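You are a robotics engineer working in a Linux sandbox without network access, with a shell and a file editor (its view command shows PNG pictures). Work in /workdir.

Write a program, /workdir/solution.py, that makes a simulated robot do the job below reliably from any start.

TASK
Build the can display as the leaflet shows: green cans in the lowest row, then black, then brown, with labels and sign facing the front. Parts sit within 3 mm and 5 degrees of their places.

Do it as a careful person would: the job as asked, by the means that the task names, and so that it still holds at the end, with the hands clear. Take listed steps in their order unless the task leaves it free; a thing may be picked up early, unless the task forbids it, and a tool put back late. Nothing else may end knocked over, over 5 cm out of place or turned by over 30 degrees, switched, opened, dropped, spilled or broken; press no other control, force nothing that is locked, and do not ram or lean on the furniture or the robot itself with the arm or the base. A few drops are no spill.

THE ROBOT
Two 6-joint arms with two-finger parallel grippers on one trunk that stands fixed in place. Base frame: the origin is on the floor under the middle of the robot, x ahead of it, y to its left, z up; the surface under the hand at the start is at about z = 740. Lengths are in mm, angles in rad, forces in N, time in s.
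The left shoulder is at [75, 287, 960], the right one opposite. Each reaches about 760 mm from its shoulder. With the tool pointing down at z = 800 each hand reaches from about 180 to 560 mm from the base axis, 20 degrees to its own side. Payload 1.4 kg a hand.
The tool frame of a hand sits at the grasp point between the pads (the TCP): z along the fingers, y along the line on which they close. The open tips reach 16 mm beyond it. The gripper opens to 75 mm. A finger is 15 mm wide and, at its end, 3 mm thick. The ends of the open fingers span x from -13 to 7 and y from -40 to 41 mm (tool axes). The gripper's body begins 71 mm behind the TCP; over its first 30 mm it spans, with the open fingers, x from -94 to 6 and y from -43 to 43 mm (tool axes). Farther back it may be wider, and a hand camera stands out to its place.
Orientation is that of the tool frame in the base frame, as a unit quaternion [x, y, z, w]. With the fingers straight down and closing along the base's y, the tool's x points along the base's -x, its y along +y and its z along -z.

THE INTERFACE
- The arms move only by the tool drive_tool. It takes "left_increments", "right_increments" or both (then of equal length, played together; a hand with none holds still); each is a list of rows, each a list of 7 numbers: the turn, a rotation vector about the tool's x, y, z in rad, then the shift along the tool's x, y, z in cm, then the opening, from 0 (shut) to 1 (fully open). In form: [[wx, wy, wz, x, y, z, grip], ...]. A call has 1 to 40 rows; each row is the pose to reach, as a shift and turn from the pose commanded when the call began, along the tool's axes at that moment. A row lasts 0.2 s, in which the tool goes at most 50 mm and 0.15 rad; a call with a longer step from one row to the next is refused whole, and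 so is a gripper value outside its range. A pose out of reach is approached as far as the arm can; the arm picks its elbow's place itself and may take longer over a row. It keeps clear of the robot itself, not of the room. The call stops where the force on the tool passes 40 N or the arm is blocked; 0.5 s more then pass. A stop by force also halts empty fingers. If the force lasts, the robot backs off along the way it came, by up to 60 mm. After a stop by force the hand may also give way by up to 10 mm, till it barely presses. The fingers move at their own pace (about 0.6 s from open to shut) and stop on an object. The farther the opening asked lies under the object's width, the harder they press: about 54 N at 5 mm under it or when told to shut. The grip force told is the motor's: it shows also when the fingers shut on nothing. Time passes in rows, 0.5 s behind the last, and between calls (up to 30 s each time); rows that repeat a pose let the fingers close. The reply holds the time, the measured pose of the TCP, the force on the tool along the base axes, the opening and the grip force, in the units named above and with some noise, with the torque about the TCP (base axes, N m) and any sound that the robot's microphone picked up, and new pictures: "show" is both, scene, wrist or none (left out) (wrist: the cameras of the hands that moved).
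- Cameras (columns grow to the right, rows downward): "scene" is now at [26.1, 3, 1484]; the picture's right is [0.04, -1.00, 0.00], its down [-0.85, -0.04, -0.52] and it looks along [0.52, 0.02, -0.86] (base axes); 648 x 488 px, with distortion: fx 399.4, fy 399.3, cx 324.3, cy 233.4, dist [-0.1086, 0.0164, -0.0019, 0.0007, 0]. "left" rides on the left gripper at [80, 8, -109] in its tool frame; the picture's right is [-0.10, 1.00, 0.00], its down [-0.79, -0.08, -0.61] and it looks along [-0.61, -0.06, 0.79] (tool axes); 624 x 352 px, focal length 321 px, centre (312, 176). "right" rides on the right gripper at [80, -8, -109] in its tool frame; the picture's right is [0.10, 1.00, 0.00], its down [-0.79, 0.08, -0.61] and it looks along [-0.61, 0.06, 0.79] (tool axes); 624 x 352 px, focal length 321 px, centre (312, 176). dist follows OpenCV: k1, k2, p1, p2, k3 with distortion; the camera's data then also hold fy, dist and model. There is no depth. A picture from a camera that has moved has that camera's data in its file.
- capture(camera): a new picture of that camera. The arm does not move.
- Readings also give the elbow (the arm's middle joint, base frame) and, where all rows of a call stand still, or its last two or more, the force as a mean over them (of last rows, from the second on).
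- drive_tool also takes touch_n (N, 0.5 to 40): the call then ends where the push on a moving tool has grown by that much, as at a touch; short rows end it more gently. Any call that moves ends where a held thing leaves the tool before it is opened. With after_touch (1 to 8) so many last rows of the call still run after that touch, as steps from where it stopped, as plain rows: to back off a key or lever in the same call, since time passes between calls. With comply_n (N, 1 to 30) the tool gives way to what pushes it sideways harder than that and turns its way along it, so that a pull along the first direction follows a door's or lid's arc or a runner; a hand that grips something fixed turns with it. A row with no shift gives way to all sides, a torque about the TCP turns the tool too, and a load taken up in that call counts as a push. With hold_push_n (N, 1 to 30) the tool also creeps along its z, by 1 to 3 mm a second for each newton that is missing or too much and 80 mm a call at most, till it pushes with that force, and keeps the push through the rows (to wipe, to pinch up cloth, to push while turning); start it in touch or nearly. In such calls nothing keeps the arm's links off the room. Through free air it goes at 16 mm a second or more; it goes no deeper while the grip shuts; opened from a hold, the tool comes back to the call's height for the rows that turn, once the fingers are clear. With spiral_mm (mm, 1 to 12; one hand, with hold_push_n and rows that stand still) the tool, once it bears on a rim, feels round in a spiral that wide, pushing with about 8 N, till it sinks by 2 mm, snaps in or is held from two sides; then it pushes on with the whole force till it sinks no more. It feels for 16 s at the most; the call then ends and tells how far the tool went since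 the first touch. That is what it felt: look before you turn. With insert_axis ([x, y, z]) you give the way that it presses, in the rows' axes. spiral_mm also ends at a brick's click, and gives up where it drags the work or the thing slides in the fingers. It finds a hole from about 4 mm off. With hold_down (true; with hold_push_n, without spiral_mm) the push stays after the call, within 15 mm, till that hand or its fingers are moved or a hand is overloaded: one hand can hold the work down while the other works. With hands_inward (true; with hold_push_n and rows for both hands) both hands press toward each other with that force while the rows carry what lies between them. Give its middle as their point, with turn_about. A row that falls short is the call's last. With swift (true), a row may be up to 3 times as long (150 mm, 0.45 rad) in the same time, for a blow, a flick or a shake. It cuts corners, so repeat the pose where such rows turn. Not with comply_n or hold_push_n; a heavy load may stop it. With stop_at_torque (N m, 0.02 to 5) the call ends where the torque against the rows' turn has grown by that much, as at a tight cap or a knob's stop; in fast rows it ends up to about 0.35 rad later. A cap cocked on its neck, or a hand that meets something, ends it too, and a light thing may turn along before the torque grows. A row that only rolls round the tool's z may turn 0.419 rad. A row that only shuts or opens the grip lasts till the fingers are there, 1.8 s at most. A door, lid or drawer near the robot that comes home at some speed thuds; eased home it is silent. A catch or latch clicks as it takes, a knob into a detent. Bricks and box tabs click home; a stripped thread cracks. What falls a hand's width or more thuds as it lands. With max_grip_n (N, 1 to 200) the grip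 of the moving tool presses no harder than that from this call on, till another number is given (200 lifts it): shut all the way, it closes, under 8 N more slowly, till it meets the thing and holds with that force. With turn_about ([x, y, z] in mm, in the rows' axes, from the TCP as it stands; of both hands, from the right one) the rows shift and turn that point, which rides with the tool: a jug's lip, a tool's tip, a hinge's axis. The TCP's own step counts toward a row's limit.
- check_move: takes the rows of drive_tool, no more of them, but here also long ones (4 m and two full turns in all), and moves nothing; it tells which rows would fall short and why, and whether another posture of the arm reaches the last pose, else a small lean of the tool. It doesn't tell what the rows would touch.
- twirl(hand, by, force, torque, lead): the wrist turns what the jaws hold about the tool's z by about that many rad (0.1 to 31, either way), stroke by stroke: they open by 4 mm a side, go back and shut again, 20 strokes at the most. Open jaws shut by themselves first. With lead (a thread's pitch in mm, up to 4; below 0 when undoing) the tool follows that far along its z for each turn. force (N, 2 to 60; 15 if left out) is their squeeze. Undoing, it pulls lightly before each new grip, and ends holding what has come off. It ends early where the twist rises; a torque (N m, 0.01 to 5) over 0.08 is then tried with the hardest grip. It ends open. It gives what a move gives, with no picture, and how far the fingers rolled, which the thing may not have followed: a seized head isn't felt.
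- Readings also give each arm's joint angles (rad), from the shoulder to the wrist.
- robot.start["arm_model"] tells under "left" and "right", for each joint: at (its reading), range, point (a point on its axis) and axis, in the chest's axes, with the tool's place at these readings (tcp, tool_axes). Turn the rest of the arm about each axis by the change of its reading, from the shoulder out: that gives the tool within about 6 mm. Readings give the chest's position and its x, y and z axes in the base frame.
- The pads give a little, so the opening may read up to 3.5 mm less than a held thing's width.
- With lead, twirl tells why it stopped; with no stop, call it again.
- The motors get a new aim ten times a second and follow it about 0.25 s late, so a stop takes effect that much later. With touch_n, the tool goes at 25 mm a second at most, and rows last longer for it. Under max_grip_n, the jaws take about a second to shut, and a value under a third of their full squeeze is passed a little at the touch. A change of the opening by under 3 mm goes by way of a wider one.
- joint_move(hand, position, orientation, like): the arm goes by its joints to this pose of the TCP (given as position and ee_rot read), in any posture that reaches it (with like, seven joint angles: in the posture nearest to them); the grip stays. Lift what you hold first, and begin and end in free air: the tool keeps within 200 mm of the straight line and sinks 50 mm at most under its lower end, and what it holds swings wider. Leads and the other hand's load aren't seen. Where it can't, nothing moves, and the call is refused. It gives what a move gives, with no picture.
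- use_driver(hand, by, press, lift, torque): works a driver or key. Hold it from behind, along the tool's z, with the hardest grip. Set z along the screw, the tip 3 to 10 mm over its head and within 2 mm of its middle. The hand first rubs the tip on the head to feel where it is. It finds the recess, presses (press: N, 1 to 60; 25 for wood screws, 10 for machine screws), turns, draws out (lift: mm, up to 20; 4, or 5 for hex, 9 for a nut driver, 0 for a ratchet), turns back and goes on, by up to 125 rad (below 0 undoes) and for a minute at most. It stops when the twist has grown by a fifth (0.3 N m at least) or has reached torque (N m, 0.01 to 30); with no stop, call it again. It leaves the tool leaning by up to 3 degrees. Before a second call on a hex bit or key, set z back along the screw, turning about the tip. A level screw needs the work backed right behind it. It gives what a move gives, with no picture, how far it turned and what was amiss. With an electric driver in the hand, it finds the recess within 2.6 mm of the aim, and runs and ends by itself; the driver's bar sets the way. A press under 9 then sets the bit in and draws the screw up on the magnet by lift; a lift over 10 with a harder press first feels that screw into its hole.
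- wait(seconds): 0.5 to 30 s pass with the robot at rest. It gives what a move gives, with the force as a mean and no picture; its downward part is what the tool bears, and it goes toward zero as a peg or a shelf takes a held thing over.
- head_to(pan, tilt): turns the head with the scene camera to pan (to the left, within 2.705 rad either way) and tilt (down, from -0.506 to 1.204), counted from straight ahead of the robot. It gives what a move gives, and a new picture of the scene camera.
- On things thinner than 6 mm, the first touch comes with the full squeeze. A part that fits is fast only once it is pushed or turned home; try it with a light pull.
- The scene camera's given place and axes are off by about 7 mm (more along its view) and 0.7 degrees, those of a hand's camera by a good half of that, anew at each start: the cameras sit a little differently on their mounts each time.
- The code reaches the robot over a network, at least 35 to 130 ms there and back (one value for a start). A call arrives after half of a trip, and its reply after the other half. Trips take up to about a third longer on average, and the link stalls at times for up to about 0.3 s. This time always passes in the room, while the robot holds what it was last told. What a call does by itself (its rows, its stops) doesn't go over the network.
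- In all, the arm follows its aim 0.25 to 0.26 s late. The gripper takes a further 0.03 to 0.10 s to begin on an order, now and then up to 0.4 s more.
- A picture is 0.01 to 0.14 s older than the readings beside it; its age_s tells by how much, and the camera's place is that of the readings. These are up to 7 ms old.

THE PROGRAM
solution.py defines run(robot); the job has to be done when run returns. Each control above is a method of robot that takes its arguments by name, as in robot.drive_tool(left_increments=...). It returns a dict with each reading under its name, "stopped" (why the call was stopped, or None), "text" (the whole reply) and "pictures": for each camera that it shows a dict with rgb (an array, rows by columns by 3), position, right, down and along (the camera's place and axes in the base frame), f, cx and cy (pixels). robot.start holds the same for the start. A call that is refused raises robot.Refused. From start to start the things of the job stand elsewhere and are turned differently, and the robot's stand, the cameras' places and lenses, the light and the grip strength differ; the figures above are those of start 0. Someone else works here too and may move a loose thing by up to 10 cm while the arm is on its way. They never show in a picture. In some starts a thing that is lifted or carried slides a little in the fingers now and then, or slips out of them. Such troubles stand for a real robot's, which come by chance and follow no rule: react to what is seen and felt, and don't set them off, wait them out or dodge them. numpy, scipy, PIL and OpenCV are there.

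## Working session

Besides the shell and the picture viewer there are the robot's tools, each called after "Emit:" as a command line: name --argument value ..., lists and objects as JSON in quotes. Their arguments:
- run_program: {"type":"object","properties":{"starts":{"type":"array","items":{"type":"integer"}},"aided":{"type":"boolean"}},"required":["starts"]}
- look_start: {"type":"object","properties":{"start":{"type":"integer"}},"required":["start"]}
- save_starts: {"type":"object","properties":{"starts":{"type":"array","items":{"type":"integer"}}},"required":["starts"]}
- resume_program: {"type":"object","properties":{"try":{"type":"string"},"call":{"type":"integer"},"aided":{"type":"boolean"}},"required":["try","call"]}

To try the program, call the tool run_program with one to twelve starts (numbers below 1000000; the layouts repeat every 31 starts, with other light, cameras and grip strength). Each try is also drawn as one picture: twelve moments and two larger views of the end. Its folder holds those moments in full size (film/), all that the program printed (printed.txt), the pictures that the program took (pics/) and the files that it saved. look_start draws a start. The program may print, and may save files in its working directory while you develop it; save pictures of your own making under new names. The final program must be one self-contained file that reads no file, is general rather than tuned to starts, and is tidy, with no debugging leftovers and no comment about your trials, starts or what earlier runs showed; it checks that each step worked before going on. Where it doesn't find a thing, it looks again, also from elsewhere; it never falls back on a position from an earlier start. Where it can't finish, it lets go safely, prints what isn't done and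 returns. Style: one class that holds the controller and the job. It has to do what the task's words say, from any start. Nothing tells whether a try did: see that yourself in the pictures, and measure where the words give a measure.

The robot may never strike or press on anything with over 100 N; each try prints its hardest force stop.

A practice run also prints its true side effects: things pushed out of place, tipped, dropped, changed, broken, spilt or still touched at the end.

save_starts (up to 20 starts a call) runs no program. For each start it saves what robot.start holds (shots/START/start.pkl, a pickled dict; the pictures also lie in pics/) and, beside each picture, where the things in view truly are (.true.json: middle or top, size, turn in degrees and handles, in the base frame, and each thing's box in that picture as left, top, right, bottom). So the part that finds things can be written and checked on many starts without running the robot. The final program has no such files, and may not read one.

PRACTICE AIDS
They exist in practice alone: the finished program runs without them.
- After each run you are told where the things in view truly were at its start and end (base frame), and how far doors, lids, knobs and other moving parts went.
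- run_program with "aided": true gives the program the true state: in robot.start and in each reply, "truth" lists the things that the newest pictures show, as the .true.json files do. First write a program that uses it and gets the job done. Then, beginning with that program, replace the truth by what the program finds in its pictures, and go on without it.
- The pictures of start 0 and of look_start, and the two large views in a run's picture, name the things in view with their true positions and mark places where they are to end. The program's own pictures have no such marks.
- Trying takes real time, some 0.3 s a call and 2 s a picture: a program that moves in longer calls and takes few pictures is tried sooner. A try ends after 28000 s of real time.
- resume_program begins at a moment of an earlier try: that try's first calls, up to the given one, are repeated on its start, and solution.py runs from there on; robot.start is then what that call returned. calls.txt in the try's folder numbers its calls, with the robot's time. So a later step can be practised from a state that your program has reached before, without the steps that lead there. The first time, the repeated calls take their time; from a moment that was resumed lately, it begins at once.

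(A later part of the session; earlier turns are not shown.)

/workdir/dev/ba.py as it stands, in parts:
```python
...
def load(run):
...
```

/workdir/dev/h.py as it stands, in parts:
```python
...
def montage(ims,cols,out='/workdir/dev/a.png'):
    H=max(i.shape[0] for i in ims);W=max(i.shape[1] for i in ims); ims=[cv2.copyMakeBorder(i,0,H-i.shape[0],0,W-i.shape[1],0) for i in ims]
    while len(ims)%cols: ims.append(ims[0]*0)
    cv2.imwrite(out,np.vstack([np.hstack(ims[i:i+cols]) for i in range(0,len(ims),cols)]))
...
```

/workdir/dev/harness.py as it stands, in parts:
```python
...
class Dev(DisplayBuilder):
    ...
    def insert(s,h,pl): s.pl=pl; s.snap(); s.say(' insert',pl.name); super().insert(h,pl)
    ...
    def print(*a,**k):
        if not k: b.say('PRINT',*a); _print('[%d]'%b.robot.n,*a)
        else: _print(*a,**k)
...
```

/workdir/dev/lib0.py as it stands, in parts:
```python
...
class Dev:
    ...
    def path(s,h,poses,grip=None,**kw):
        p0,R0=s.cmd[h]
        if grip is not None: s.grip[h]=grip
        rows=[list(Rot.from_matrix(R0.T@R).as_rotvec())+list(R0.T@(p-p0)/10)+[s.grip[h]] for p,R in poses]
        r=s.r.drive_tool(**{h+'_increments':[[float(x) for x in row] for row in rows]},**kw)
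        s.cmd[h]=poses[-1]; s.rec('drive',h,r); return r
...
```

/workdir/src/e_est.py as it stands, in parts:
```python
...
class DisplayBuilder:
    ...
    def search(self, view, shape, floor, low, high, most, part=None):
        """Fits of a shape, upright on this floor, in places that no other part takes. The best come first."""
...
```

Emit:
run_program --starts '[1,3,4,6,8,9,10,24]' --aided true

```text
start 1: the program ran to its end; ended at 281 s after 135 calls; force stops 0; side effects: none; picture: runs/034_start1/film.png
truly, at the start (base frame, mm): display base middle [380.0, -2.0, 752.0], turned -90.0 degrees; stepped side middle [523.0, -192.0, 835.0], turned 2.0 degrees; stepped side middle [525.0, -237.0, 835.0], turned 2.0 degrees; three-well shelf middle [326.0, 309.0, 746.0], turned -91.0 degrees; slim sweet corn tuna can middle [345.0, -257.0, 768.0], turned -143.0 degrees; slim sweet corn tuna can middle [388.0, -437.0, 768.0], turned -65.0 degrees; slim sweet corn tuna can middle [610.0, -350.0, 768.0], turned -18.0 degrees; three-well shelf middle [419.0, 303.0, 746.0], turned -94.0 degrees; slim hot pepper tuna can middle [283.0, -469.0, 768.0], turned -145.0 degrees; slim hot pepper tuna can middle [487.0, -353.0, 768.0], turned -47.0 degrees; slim hot pepper tuna can middle [556.0, -447.0, 768.0], turned -128.0 degrees; two-well shelf middle [552.0, 295.0, 746.0], turned -81.0 degrees; slim sweet pepper tuna can middle [398.0, -354.0, 768.0], turned -29.0 degrees; slim sweet pepper tuna can middle [471.0, -437.0, 768.0], turned -125.0 degrees; header sign middle [527.0, -282.0, 778.0], turned -178.0 degrees; tuna fillet tin middle [290.0, -580.0, 753.0], turned -87.0 degrees
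truly, at the end (base frame, mm): display base middle [380.0, -2.0, 752.0], turned -90.0 degrees; stepped side middle [432.0, 26.0, 769.0], turned -16.0 degrees; stepped side middle [511.0, -227.0, 835.0], turned 3.0 degrees; three-well shelf middle [338.0, 196.0, 767.0], turned -105.0 degrees; slim sweet corn tuna can middle [352.0, -93.0, 792.0], turned -102.0 degrees; slim sweet corn tuna can middle [388.0, -437.0, 768.0], turned -65.0 degrees; slim sweet corn tuna can middle [610.0, -350.0, 768.0], turned -18.0 degrees; three-well shelf middle [419.0, 303.0, 746.0], turned -94.0 degrees; slim hot pepper tuna can middle [302.0, -358.0, 768.0], turned -141.0 degrees; slim hot pepper tuna can middle [522.0, -334.0, 768.0], turned -52.0 degrees; slim hot pepper tuna can middle [556.0, -447.0, 768.0], turned -128.0 degrees; two-well shelf middle [552.0, 295.0, 746.0], turned -81.0 degrees; slim sweet pepper tuna can middle [400.0, -359.0, 768.0], turned -32.0 degrees; slim sweet pepper tuna can middle [471.0, -437.0, 768.0], turned -125.0 degrees; header sign middle [447.0, -291.0, 763.0], turned -169.0 degrees; panel rest middle [525.0, -237.0, 750.0], turned -87.0 degrees
wall 367 cpu 32 {'drive_tool': 254, 'head_to': 4, 'capture': 64} calls 135 t 280.9 placed 0

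start 3: the program ran to its end; ended at 307 s after 132 calls; force stops 0; side effects: none; picture: runs/034_start3/film.png
truly, at the start (base frame, mm): display base middle [373.0, 124.0, 752.0], turned 174.0 degrees; stepped side middle [435.0, -40.0, 835.0], turned 0.0 degrees; stepped side middle [435.0, -85.0, 835.0], turned 0.0 degrees; three-well shelf middle [286.0, 426.0, 746.0], turned -96.0 degrees; slim sweet corn tuna can middle [300.0, -204.0, 768.0], turned -105.0 degrees; slim sweet corn tuna can middle [395.0, -281.0, 768.0], turned -91.0 degrees; slim sweet corn tuna can middle [615.0, -192.0, 768.0], turned -22.0 degrees; three-well shelf middle [452.0, 439.0, 746.0], turned -66.0 degrees; slim hot pepper tuna can middle [286.0, -322.0, 768.0], turned -136.0 degrees; slim hot pepper tuna can middle [511.0, -200.0, 768.0], turned -68.0 degrees; slim hot pepper tuna can middle [616.0, -285.0, 768.0], turned -116.0 degrees; two-well shelf middle [616.0, 225.0, 746.0], turned -82.0 degrees; slim sweet pepper tuna can middle [422.0, -202.0, 768.0], turned -40.0 degrees; slim sweet pepper tuna can middle [485.0, -291.0, 768.0], turned -151.0 degrees; header sign middle [435.0, -130.0, 778.0], turned -180.0 degrees; tuna fillet tin middle [290.0, -430.0, 753.0], turned -87.0 degrees
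truly, at the end (base frame, mm): display base middle [373.0, 124.0, 752.0], turned 174.0 degrees; stepped side middle [347.0, -30.0, 795.0], turned -3.0 degrees; stepped side middle [431.0, -96.0, 835.0], turned 0.0 degrees; three-well shelf middle [286.0, 426.0, 746.0], turned -96.0 degrees; slim sweet corn tuna can middle [261.0, -198.0, 768.0], turned -110.0 degrees; slim sweet corn tuna can middle [375.0, -272.0, 768.0], turned -95.0 degrees; slim sweet corn tuna can middle [608.0, -137.0, 767.0], turned -61.0 degrees; three-well shelf middle [411.0, 245.0, 770.0], turned -73.0 degrees; slim hot pepper tuna can middle [298.0, -349.0, 766.0], turned -99.0 degrees; slim hot pepper tuna can middle [511.0, -200.0, 768.0], turned -68.0 degrees; slim hot pepper tuna can middle [616.0, -285.0, 768.0], turned -116.0 degrees; two-well shelf middle [616.0, 225.0, 746.0], turned -82.0 degrees; slim sweet pepper tuna can middle [422.0, -202.0, 768.0], turned -40.0 degrees; slim sweet pepper tuna can middle [485.0, -291.0, 768.0], turned -151.0 degrees; header sign middle [343.0, -132.0, 762.0], turned 178.0 degrees; panel rest middle [436.0, -86.0, 750.0], turned -90.0 degrees
wall 401 cpu 36 {'drive_tool': 284, 'head_to': 3, 'capture': 66} calls 132 t 306.9 placed 0

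start 4: the program ran to its end; ended at 295 s after 133 calls; force stops 0; side effects: none; picture: runs/034_start4/film.png
truly, at the start (base frame, mm): display base middle [496.0, 87.0, 752.0], turned -95.0 degrees; stepped side middle [495.0, -90.0, 835.0], turned 1.0 degrees; stepped side middle [496.0, -135.0, 835.0], turned 1.0 degrees; three-well shelf middle [369.0, 389.0, 746.0], turned -98.0 degrees; slim sweet corn tuna can middle [316.0, -223.0, 768.0], turned -122.0 degrees; slim sweet corn tuna can middle [425.0, -343.0, 768.0], turned -87.0 degrees; slim sweet corn tuna can middle [729.0, -232.0, 768.0], turned -57.0 degrees; three-well shelf middle [469.0, 406.0, 746.0], turned -88.0 degrees; slim hot pepper tuna can middle [348.0, -377.0, 768.0], turned 168.0 degrees; slim hot pepper tuna can middle [571.0, -257.0, 768.0], turned -77.0 degrees; slim hot pepper tuna can middle [655.0, -348.0, 768.0], turned -118.0 degrees; two-well shelf middle [560.0, 391.0, 746.0], turned -90.0 degrees; slim sweet pepper tuna can middle [418.0, -259.0, 768.0], turned -50.0 degrees; slim sweet pepper tuna can middle [525.0, -355.0, 768.0], turned -147.0 degrees; header sign middle [497.0, -180.0, 778.0], turned -179.0 degrees; tuna fillet tin middle [340.0, -480.0, 753.0], turned -87.0 degrees
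truly, at the end (base frame, mm): display base middle [496.0, 87.0, 752.0], turned -95.0 degrees; stepped side middle [452.0, 102.0, 769.0], turned 20.0 degrees; stepped side middle [496.0, -133.0, 835.0], turned 0.0 degrees; three-well shelf middle [380.0, 292.0, 758.0], turned -111.0 degrees; slim sweet corn tuna can middle [316.0, -224.0, 768.0], turned -122.0 degrees; slim sweet corn tuna can middle [466.0, -276.0, 767.0], turned -109.0 degrees; slim sweet corn tuna can middle [652.0, -234.0, 768.0], turned -58.0 degrees; three-well shelf middle [469.0, 406.0, 746.0], turned -88.0 degrees; slim hot pepper tuna can middle [366.0, -314.0, 768.0], turned 172.0 degrees; slim hot pepper tuna can middle [571.0, -257.0, 768.0], turned -77.0 degrees; slim hot pepper tuna can middle [655.0, -348.0, 768.0], turned -118.0 degrees; two-well shelf middle [560.0, 391.0, 746.0], turned -90.0 degrees; slim sweet pepper tuna can middle [414.0, -258.0, 768.0], turned -49.0 degrees; slim sweet pepper tuna can middle [525.0, -355.0, 768.0], turned -147.0 degrees; header sign middle [407.0, -175.0, 762.0], turned 171.0 degrees; panel rest middle [497.0, -133.0, 750.0], turned -90.0 degrees
wall 385 cpu 33 {'drive_tool': 272, 'head_to': 3, 'capture': 70} calls 133 t 294.8 placed 0

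start 6: the program ran to its end; ended at 276 s after 129 calls; force stops 0; side effects: none; picture: runs/034_start6/film.png
truly, at the start (base frame, mm): display base middle [378.0, 50.0, 752.0], turned -85.0 degrees; stepped side middle [435.0, -140.0, 835.0], turned 0.0 degrees; stepped side middle [435.0, -185.0, 835.0], turned 0.0 degrees; three-well shelf middle [299.0, 351.0, 746.0], turned 95.0 degrees; slim sweet corn tuna can middle [305.0, -305.0, 768.0], turned -125.0 degrees; slim sweet corn tuna can middle [390.0, -424.0, 768.0], turned -83.0 degrees; slim sweet corn tuna can middle [657.0, -297.0, 768.0], turned -25.0 degrees; three-well shelf middle [452.0, 340.0, 746.0], turned -91.0 degrees; slim hot pepper tuna can middle [305.0, -401.0, 768.0], turned -56.0 degrees; slim hot pepper tuna can middle [487.0, -309.0, 768.0], turned -15.0 degrees; slim hot pepper tuna can middle [654.0, -382.0, 768.0], turned -110.0 degrees; two-well shelf middle [650.0, 352.0, 746.0], turned -86.0 degrees; slim sweet pepper tuna can middle [388.0, -305.0, 768.0], turned -45.0 degrees; slim sweet pepper tuna can middle [512.0, -387.0, 768.0], turned -126.0 degrees; header sign middle [435.0, -230.0, 778.0], turned -180.0 degrees; tuna fillet tin middle [290.0, -530.0, 753.0], turned -87.0 degrees
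truly, at the end (base frame, mm): display base middle [378.0, 50.0, 752.0], turned -85.0 degrees; stepped side middle [365.0, 104.0, 769.0], turned 12.0 degrees; stepped side middle [435.0, -185.0, 835.0], turned 0.0 degrees; three-well shelf middle [365.0, 200.0, 768.0], turned 90.0 degrees; slim sweet corn tuna can middle [333.0, -317.0, 767.0], turned 169.0 degrees; slim sweet corn tuna can middle [394.0, -430.0, 768.0], turned -81.0 degrees; slim sweet corn tuna can middle [657.0, -297.0, 768.0], turned -25.0 degrees; three-well shelf middle [452.0, 340.0, 746.0], turned -91.0 degrees; slim hot pepper tuna can middle [284.0, -442.0, 766.0], turned -144.0 degrees; slim hot pepper tuna can middle [487.0, -309.0, 768.0], turned -15.0 degrees; slim hot pepper tuna can middle [654.0, -382.0, 768.0], turned -110.0 degrees; two-well shelf middle [650.0, 352.0, 746.0], turned -86.0 degrees; slim sweet pepper tuna can middle [393.0, -304.0, 768.0], turned -46.0 degrees; slim sweet pepper tuna can middle [501.0, -326.0, 824.0], turned -139.0 degrees; header sign middle [371.0, -231.0, 778.0], turned -180.0 degrees; tuna fillet tin middle [290.0, -530.0, 753.0], turned -87.0 degrees
wall 358 cpu 35 {'drive_tool': 244, 'head_to': 4, 'capture': 62} calls 129 t 275.5 placed 0

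start 8: the program ran to its end; ended at 284 s after 132 calls; force stops 0; side effects: none; picture: runs/034_start8/film.png
truly, at the start (base frame, mm): display base middle [488.0, -13.0, 752.0], turned -6.0 degrees; stepped side middle [483.0, -186.0, 835.0], turned 4.0 degrees; stepped side middle [486.0, -231.0, 835.0], turned 4.0 degrees; three-well shelf middle [336.0, 309.0, 746.0], turned -103.0 degrees; slim sweet corn tuna can middle [342.0, -350.0, 768.0], turned -125.0 degrees; slim sweet corn tuna can middle [440.0, -468.0, 768.0], turned -72.0 degrees; slim sweet corn tuna can middle [604.0, -351.0, 768.0], turned -45.0 degrees; three-well shelf middle [506.0, 302.0, 746.0], turned -102.0 degrees; slim hot pepper tuna can middle [358.0, -454.0, 768.0], turned -82.0 degrees; slim hot pepper tuna can middle [521.0, -355.0, 768.0], turned -45.0 degrees; slim hot pepper tuna can middle [661.0, -436.0, 768.0], turned -115.0 degrees; two-well shelf middle [702.0, 264.0, 746.0], turned -147.0 degrees; slim sweet pepper tuna can middle [433.0, -359.0, 768.0], turned -46.0 degrees; slim sweet pepper tuna can middle [560.0, -455.0, 768.0], turned 161.0 degrees; header sign middle [489.0, -276.0, 778.0], turned -176.0 degrees; tuna fillet tin middle [340.0, -580.0, 753.0], turned -87.0 degrees
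truly, at the end (base frame, mm): display base middle [489.0, 38.0, 752.0], turned -6.0 degrees; stepped side middle [539.0, -168.0, 766.0], turned 50.0 degrees; stepped side middle [486.0, -231.0, 835.0], turned 4.0 degrees; three-well shelf middle [374.0, 255.0, 746.0], turned -118.0 degrees; slim sweet corn tuna can middle [341.0, -351.0, 768.0], turned -126.0 degrees; slim sweet corn tuna can middle [440.0, -468.0, 768.0], turned -72.0 degrees; slim sweet corn tuna can middle [604.0, -351.0, 768.0], turned -45.0 degrees; three-well shelf middle [506.0, 302.0, 746.0], turned -102.0 degrees; slim hot pepper tuna can middle [358.0, -454.0, 768.0], turned -82.0 degrees; slim hot pepper tuna can middle [521.0, -355.0, 768.0], turned -45.0 degrees; slim hot pepper tuna can middle [664.0, -437.0, 768.0], turned -117.0 degrees; two-well shelf middle [702.0, 264.0, 746.0], turned -147.0 degrees; slim sweet pepper tuna can middle [386.0, -323.0, 766.0], turned 31.0 degrees; slim sweet pepper tuna can middle [599.0, -487.0, 767.0], turned -100.0 degrees; header sign middle [402.0, -271.0, 771.0], turned -179.0 degrees; breadcrumb box middle [440.0, -580.0, 756.0], turned -94.0 degrees
wall 388 cpu 34 {'drive_tool': 269, 'head_to': 4, 'capture': 68} calls 132 t 283.6 placed 0

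start 9: the program ran to its end; ended at 302 s after 137 calls; force stops 0; side effects: cd sign on the floor; picture: runs/034_start9/film.png
truly, at the start (base frame, mm): display base middle [493.0, 87.0, 752.0], turned 2.0 degrees; stepped side middle [441.0, -83.0, 835.0], turned -1.0 degrees; stepped side middle [440.0, -128.0, 835.0], turned -1.0 degrees; three-well shelf middle [441.0, 396.0, 746.0], turned -119.0 degrees; slim sweet corn tuna can middle [310.0, -246.0, 768.0], turned -126.0 degrees; slim sweet corn tuna can middle [438.0, -337.0, 768.0], turned -65.0 degrees; slim sweet corn tuna can middle [604.0, -255.0, 768.0], turned -45.0 degrees; three-well shelf middle [302.0, 383.0, 746.0], turned 91.0 degrees; slim hot pepper tuna can middle [350.0, -346.0, 768.0], turned -103.0 degrees; slim hot pepper tuna can middle [521.0, -255.0, 768.0], turned -45.0 degrees; slim hot pepper tuna can middle [715.0, -323.0, 768.0], turned -151.0 degrees; two-well shelf middle [683.0, 350.0, 746.0], turned -35.0 degrees; slim sweet pepper tuna can middle [405.0, -251.0, 768.0], turned -24.0 degrees; slim sweet pepper tuna can middle [583.0, -350.0, 768.0], turned -126.0 degrees; header sign middle [439.0, -173.0, 778.0], turned 179.0 degrees; tuna fillet tin middle [340.0, -480.0, 753.0], turned -87.0 degrees
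truly, at the end (base frame, mm): display base middle [493.0, 87.0, 752.0], turned 2.0 degrees; stepped side middle [490.0, 108.0, 769.0], turned -32.0 degrees; stepped side middle [427.0, -126.0, 835.0], turned -2.0 degrees; three-well shelf middle [441.0, 396.0, 746.0], turned -119.0 degrees; slim sweet corn tuna can middle [356.0, -164.0, 788.0], turned -148.0 degrees; slim sweet corn tuna can middle [438.0, -337.0, 768.0], turned -65.0 degrees; slim sweet corn tuna can middle [604.0, -255.0, 768.0], turned -45.0 degrees; three-well shelf middle [429.0, 272.0, 767.0], turned 109.0 degrees; slim hot pepper tuna can middle [327.0, -356.0, 767.0], turned 91.0 degrees; slim hot pepper tuna can middle [521.0, -255.0, 768.0], turned -45.0 degrees; slim hot pepper tuna can middle [715.0, -323.0, 768.0], turned -151.0 degrees; two-well shelf middle [683.0, 350.0, 746.0], turned -35.0 degrees; slim sweet pepper tuna can middle [405.0, -251.0, 768.0], turned -24.0 degrees; slim sweet pepper tuna can middle [564.0, -290.0, 768.0], turned -122.0 degrees; breadcrumb box middle [440.0, -480.0, 756.0], turned -94.0 degrees; tuna fillet tin middle [340.0, -480.0, 753.0], turned -87.0 degrees
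wall 386 cpu 34 {'drive_tool': 275, 'head_to': 4, 'capture': 64} calls 137 t 301.5 placed 0

start 10: the program ran to its end; ended at 296 s after 135 calls; force stops 0; side effects: none; picture: runs/034_start10/film.png
truly, at the start (base frame, mm): display base middle [479.0, 31.0, 752.0], turned 174.0 degrees; stepped side middle [374.0, -135.0, 835.0], turned 2.0 degrees; stepped side middle [376.0, -180.0, 835.0], turned 2.0 degrees; three-well shelf middle [266.0, 318.0, 746.0], turned -88.0 degrees; slim sweet corn tuna can middle [291.0, -298.0, 768.0], turned -124.0 degrees; slim sweet corn tuna can middle [388.0, -407.0, 768.0], turned -69.0 degrees; slim sweet corn tuna can middle [613.0, -294.0, 768.0], turned -79.0 degrees; three-well shelf middle [443.0, 333.0, 746.0], turned -69.0 degrees; slim hot pepper tuna can middle [281.0, -424.0, 768.0], turned -55.0 degrees; slim hot pepper tuna can middle [577.0, -208.0, 768.0], turned -53.0 degrees; slim hot pepper tuna can middle [589.0, -426.0, 768.0], turned -95.0 degrees; two-well shelf middle [597.0, 369.0, 746.0], turned -91.0 degrees; slim sweet pepper tuna can middle [433.0, -296.0, 768.0], turned -32.0 degrees; slim sweet pepper tuna can middle [517.0, -344.0, 768.0], turned -104.0 degrees; header sign middle [378.0, -225.0, 778.0], turned -178.0 degrees; tuna fillet tin middle [290.0, -530.0, 753.0], turned -87.0 degrees
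truly, at the end (base frame, mm): display base middle [479.0, 31.0, 752.0], turned 174.0 degrees; stepped side middle [444.0, 90.0, 769.0], turned 10.0 degrees; stepped side middle [362.0, -169.0, 835.0], turned 2.0 degrees; three-well shelf middle [352.0, 223.0, 759.0], turned -113.0 degrees; slim sweet corn tuna can middle [282.0, -297.0, 768.0], turned -125.0 degrees; slim sweet corn tuna can middle [388.0, -407.0, 768.0], turned -69.0 degrees; slim sweet corn tuna can middle [613.0, -294.0, 768.0], turned -79.0 degrees; three-well shelf middle [443.0, 333.0, 746.0], turned -69.0 degrees; slim hot pepper tuna can middle [337.0, -318.0, 768.0], turned -44.0 degrees; slim hot pepper tuna can middle [577.0, -208.0, 768.0], turned -53.0 degrees; slim hot pepper tuna can middle [687.0, -363.0, 768.0], turned -108.0 degrees; two-well shelf middle [597.0, 369.0, 746.0], turned -91.0 degrees; slim sweet pepper tuna can middle [346.0, -266.0, 766.0], turned -93.0 degrees; slim sweet pepper tuna can middle [513.0, -343.0, 768.0], turned -104.0 degrees; header sign middle [504.0, -257.0, 769.0], turned -180.0 degrees; label feeder middle [541.0, -605.0, 777.0], turned -90.0 degrees
wall 380 cpu 34 {'drive_tool': 271, 'head_to': 3, 'capture': 62} calls 135 t 296.3 placed 0

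start 24: the program ran to its end; ended at 311 s after 139 calls; force stops 0; side effects: none; picture: runs/034_start24/film.png
truly, at the start (base frame, mm): display base middle [367.0, 7.0, 752.0], turned -92.0 degrees; stepped side middle [349.0, -173.0, 835.0], turned -7.0 degrees; stepped side middle [344.0, -218.0, 835.0], turned -7.0 degrees; three-well shelf middle [250.0, 292.0, 746.0], turned -74.0 degrees; slim sweet corn tuna can middle [216.0, -353.0, 768.0], turned -119.0 degrees; slim sweet corn tuna can middle [338.0, -437.0, 768.0], turned -65.0 degrees; slim sweet corn tuna can middle [632.0, -259.0, 768.0], turned -105.0 degrees; three-well shelf middle [361.0, 314.0, 746.0], turned -89.0 degrees; slim hot pepper tuna can middle [235.0, -471.0, 768.0], turned -60.0 degrees; slim hot pepper tuna can middle [450.0, -341.0, 768.0], turned -29.0 degrees; slim hot pepper tuna can middle [587.0, -392.0, 768.0], turned -111.0 degrees; two-well shelf middle [472.0, 309.0, 746.0], turned -97.0 degrees; slim sweet pepper tuna can middle [323.0, -342.0, 768.0], turned -42.0 degrees; slim sweet pepper tuna can middle [454.0, -439.0, 768.0], turned -154.0 degrees; header sign middle [339.0, -263.0, 778.0], turned 173.0 degrees; panel rest middle [344.0, -218.0, 750.0], turned -97.0 degrees
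truly, at the end (base frame, mm): display base middle [367.0, 7.0, 752.0], turned -92.0 degrees; stepped side middle [339.0, 76.0, 769.0], turned 13.0 degrees; stepped side middle [344.0, -217.0, 835.0], turned -6.0 degrees; three-well shelf middle [294.0, 218.0, 762.0], turned -75.0 degrees; slim sweet corn tuna can middle [208.0, -353.0, 768.0], turned -124.0 degrees; slim sweet corn tuna can middle [404.0, -436.0, 767.0], turned -173.0 degrees; slim sweet corn tuna can middle [562.0, -262.0, 768.0], turned -110.0 degrees; three-well shelf middle [361.0, 314.0, 746.0], turned -89.0 degrees; slim hot pepper tuna can middle [224.0, -426.0, 767.0], turned -29.0 degrees; slim hot pepper tuna can middle [450.0, -341.0, 768.0], turned -29.0 degrees; slim hot pepper tuna can middle [587.0, -392.0, 768.0], turned -111.0 degrees; two-well shelf middle [472.0, 309.0, 746.0], turned -97.0 degrees; slim sweet pepper tuna can middle [326.0, -341.0, 768.0], turned -41.0 degrees; slim sweet pepper tuna can middle [458.0, -439.0, 768.0], turned -153.0 degrees; header sign middle [332.0, -261.0, 778.0], turned 174.0 degrees; panel rest middle [344.0, -217.0, 750.0], turned -96.0 degrees
wall 398 cpu 34 {'drive_tool': 280, 'head_to': 4, 'capture': 71} calls 139 t 310.5 placed 0
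```

```bash
cd /workdir; python3 - <<'EOF'
import sys; sys.path.insert(0,'dev')
from h import *
import re
ims=[]
for s in (1,3,4,6,8,9,10,24):
    L=open('runs/034_start%d/log.txt'%s).read(); n=int(re.findall(r'HEAD \w+ (\d+)',L)[-1])
    z,cam,p,T=pickle.load(open('runs/034_start%d/look_%d.pkl'%(s,n),'rb')); im=cv2.imdecode(p['rgb'],1)[:,:,::-1][120:420,60:640].copy(); cv2.putText(im,str(s),(5,25),0,.8,(0,255,255),2); ims.append(im)
    print(s,[(a,int(re.search(r"'tilt': (\d+)",b).group(1))) for a,b in re.findall(r'HEAD (\w+) \d+\n.*TRUTH (.*)',L)])
montage(ims,3)
EOF
```

```text
1 [('side4', 0), ('can7', 0), ('can10', 0), ('long1', 4), ('sign6', 10), ('can12', 90)]
3 [('side5', 72), ('can10', 0), ('long1', 11), ('sign6', 90), ('can12', 90)]
4 [('side4', 90), ('can7', 0), ('can10', 90), ('long1', 25), ('sign6', 90), ('can12', 0)]
6 [('side4', 90), ('can7', 90), ('can10', 90), ('long1', 10), ('sign6', 0), ('can12', 90)]
8 [('side4', 91), ('can10', 90), ('long1', 0), ('sign6', 44), ('can12', 90)]
9 [('side4', 90), ('sign6', 84), ('can7', 90), ('can10', 0), ('long1', 4), ('can12', 0)]
10 [('side4', 90), ('sign6', 0), ('can7', 0), ('can10', 90), ('long1', 26), ('can12', 180)]
24 [('side4', 90), ('sign6', 0), ('can7', 90), ('can10', 90), ('long1', 7), ('can12', 0)]
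```

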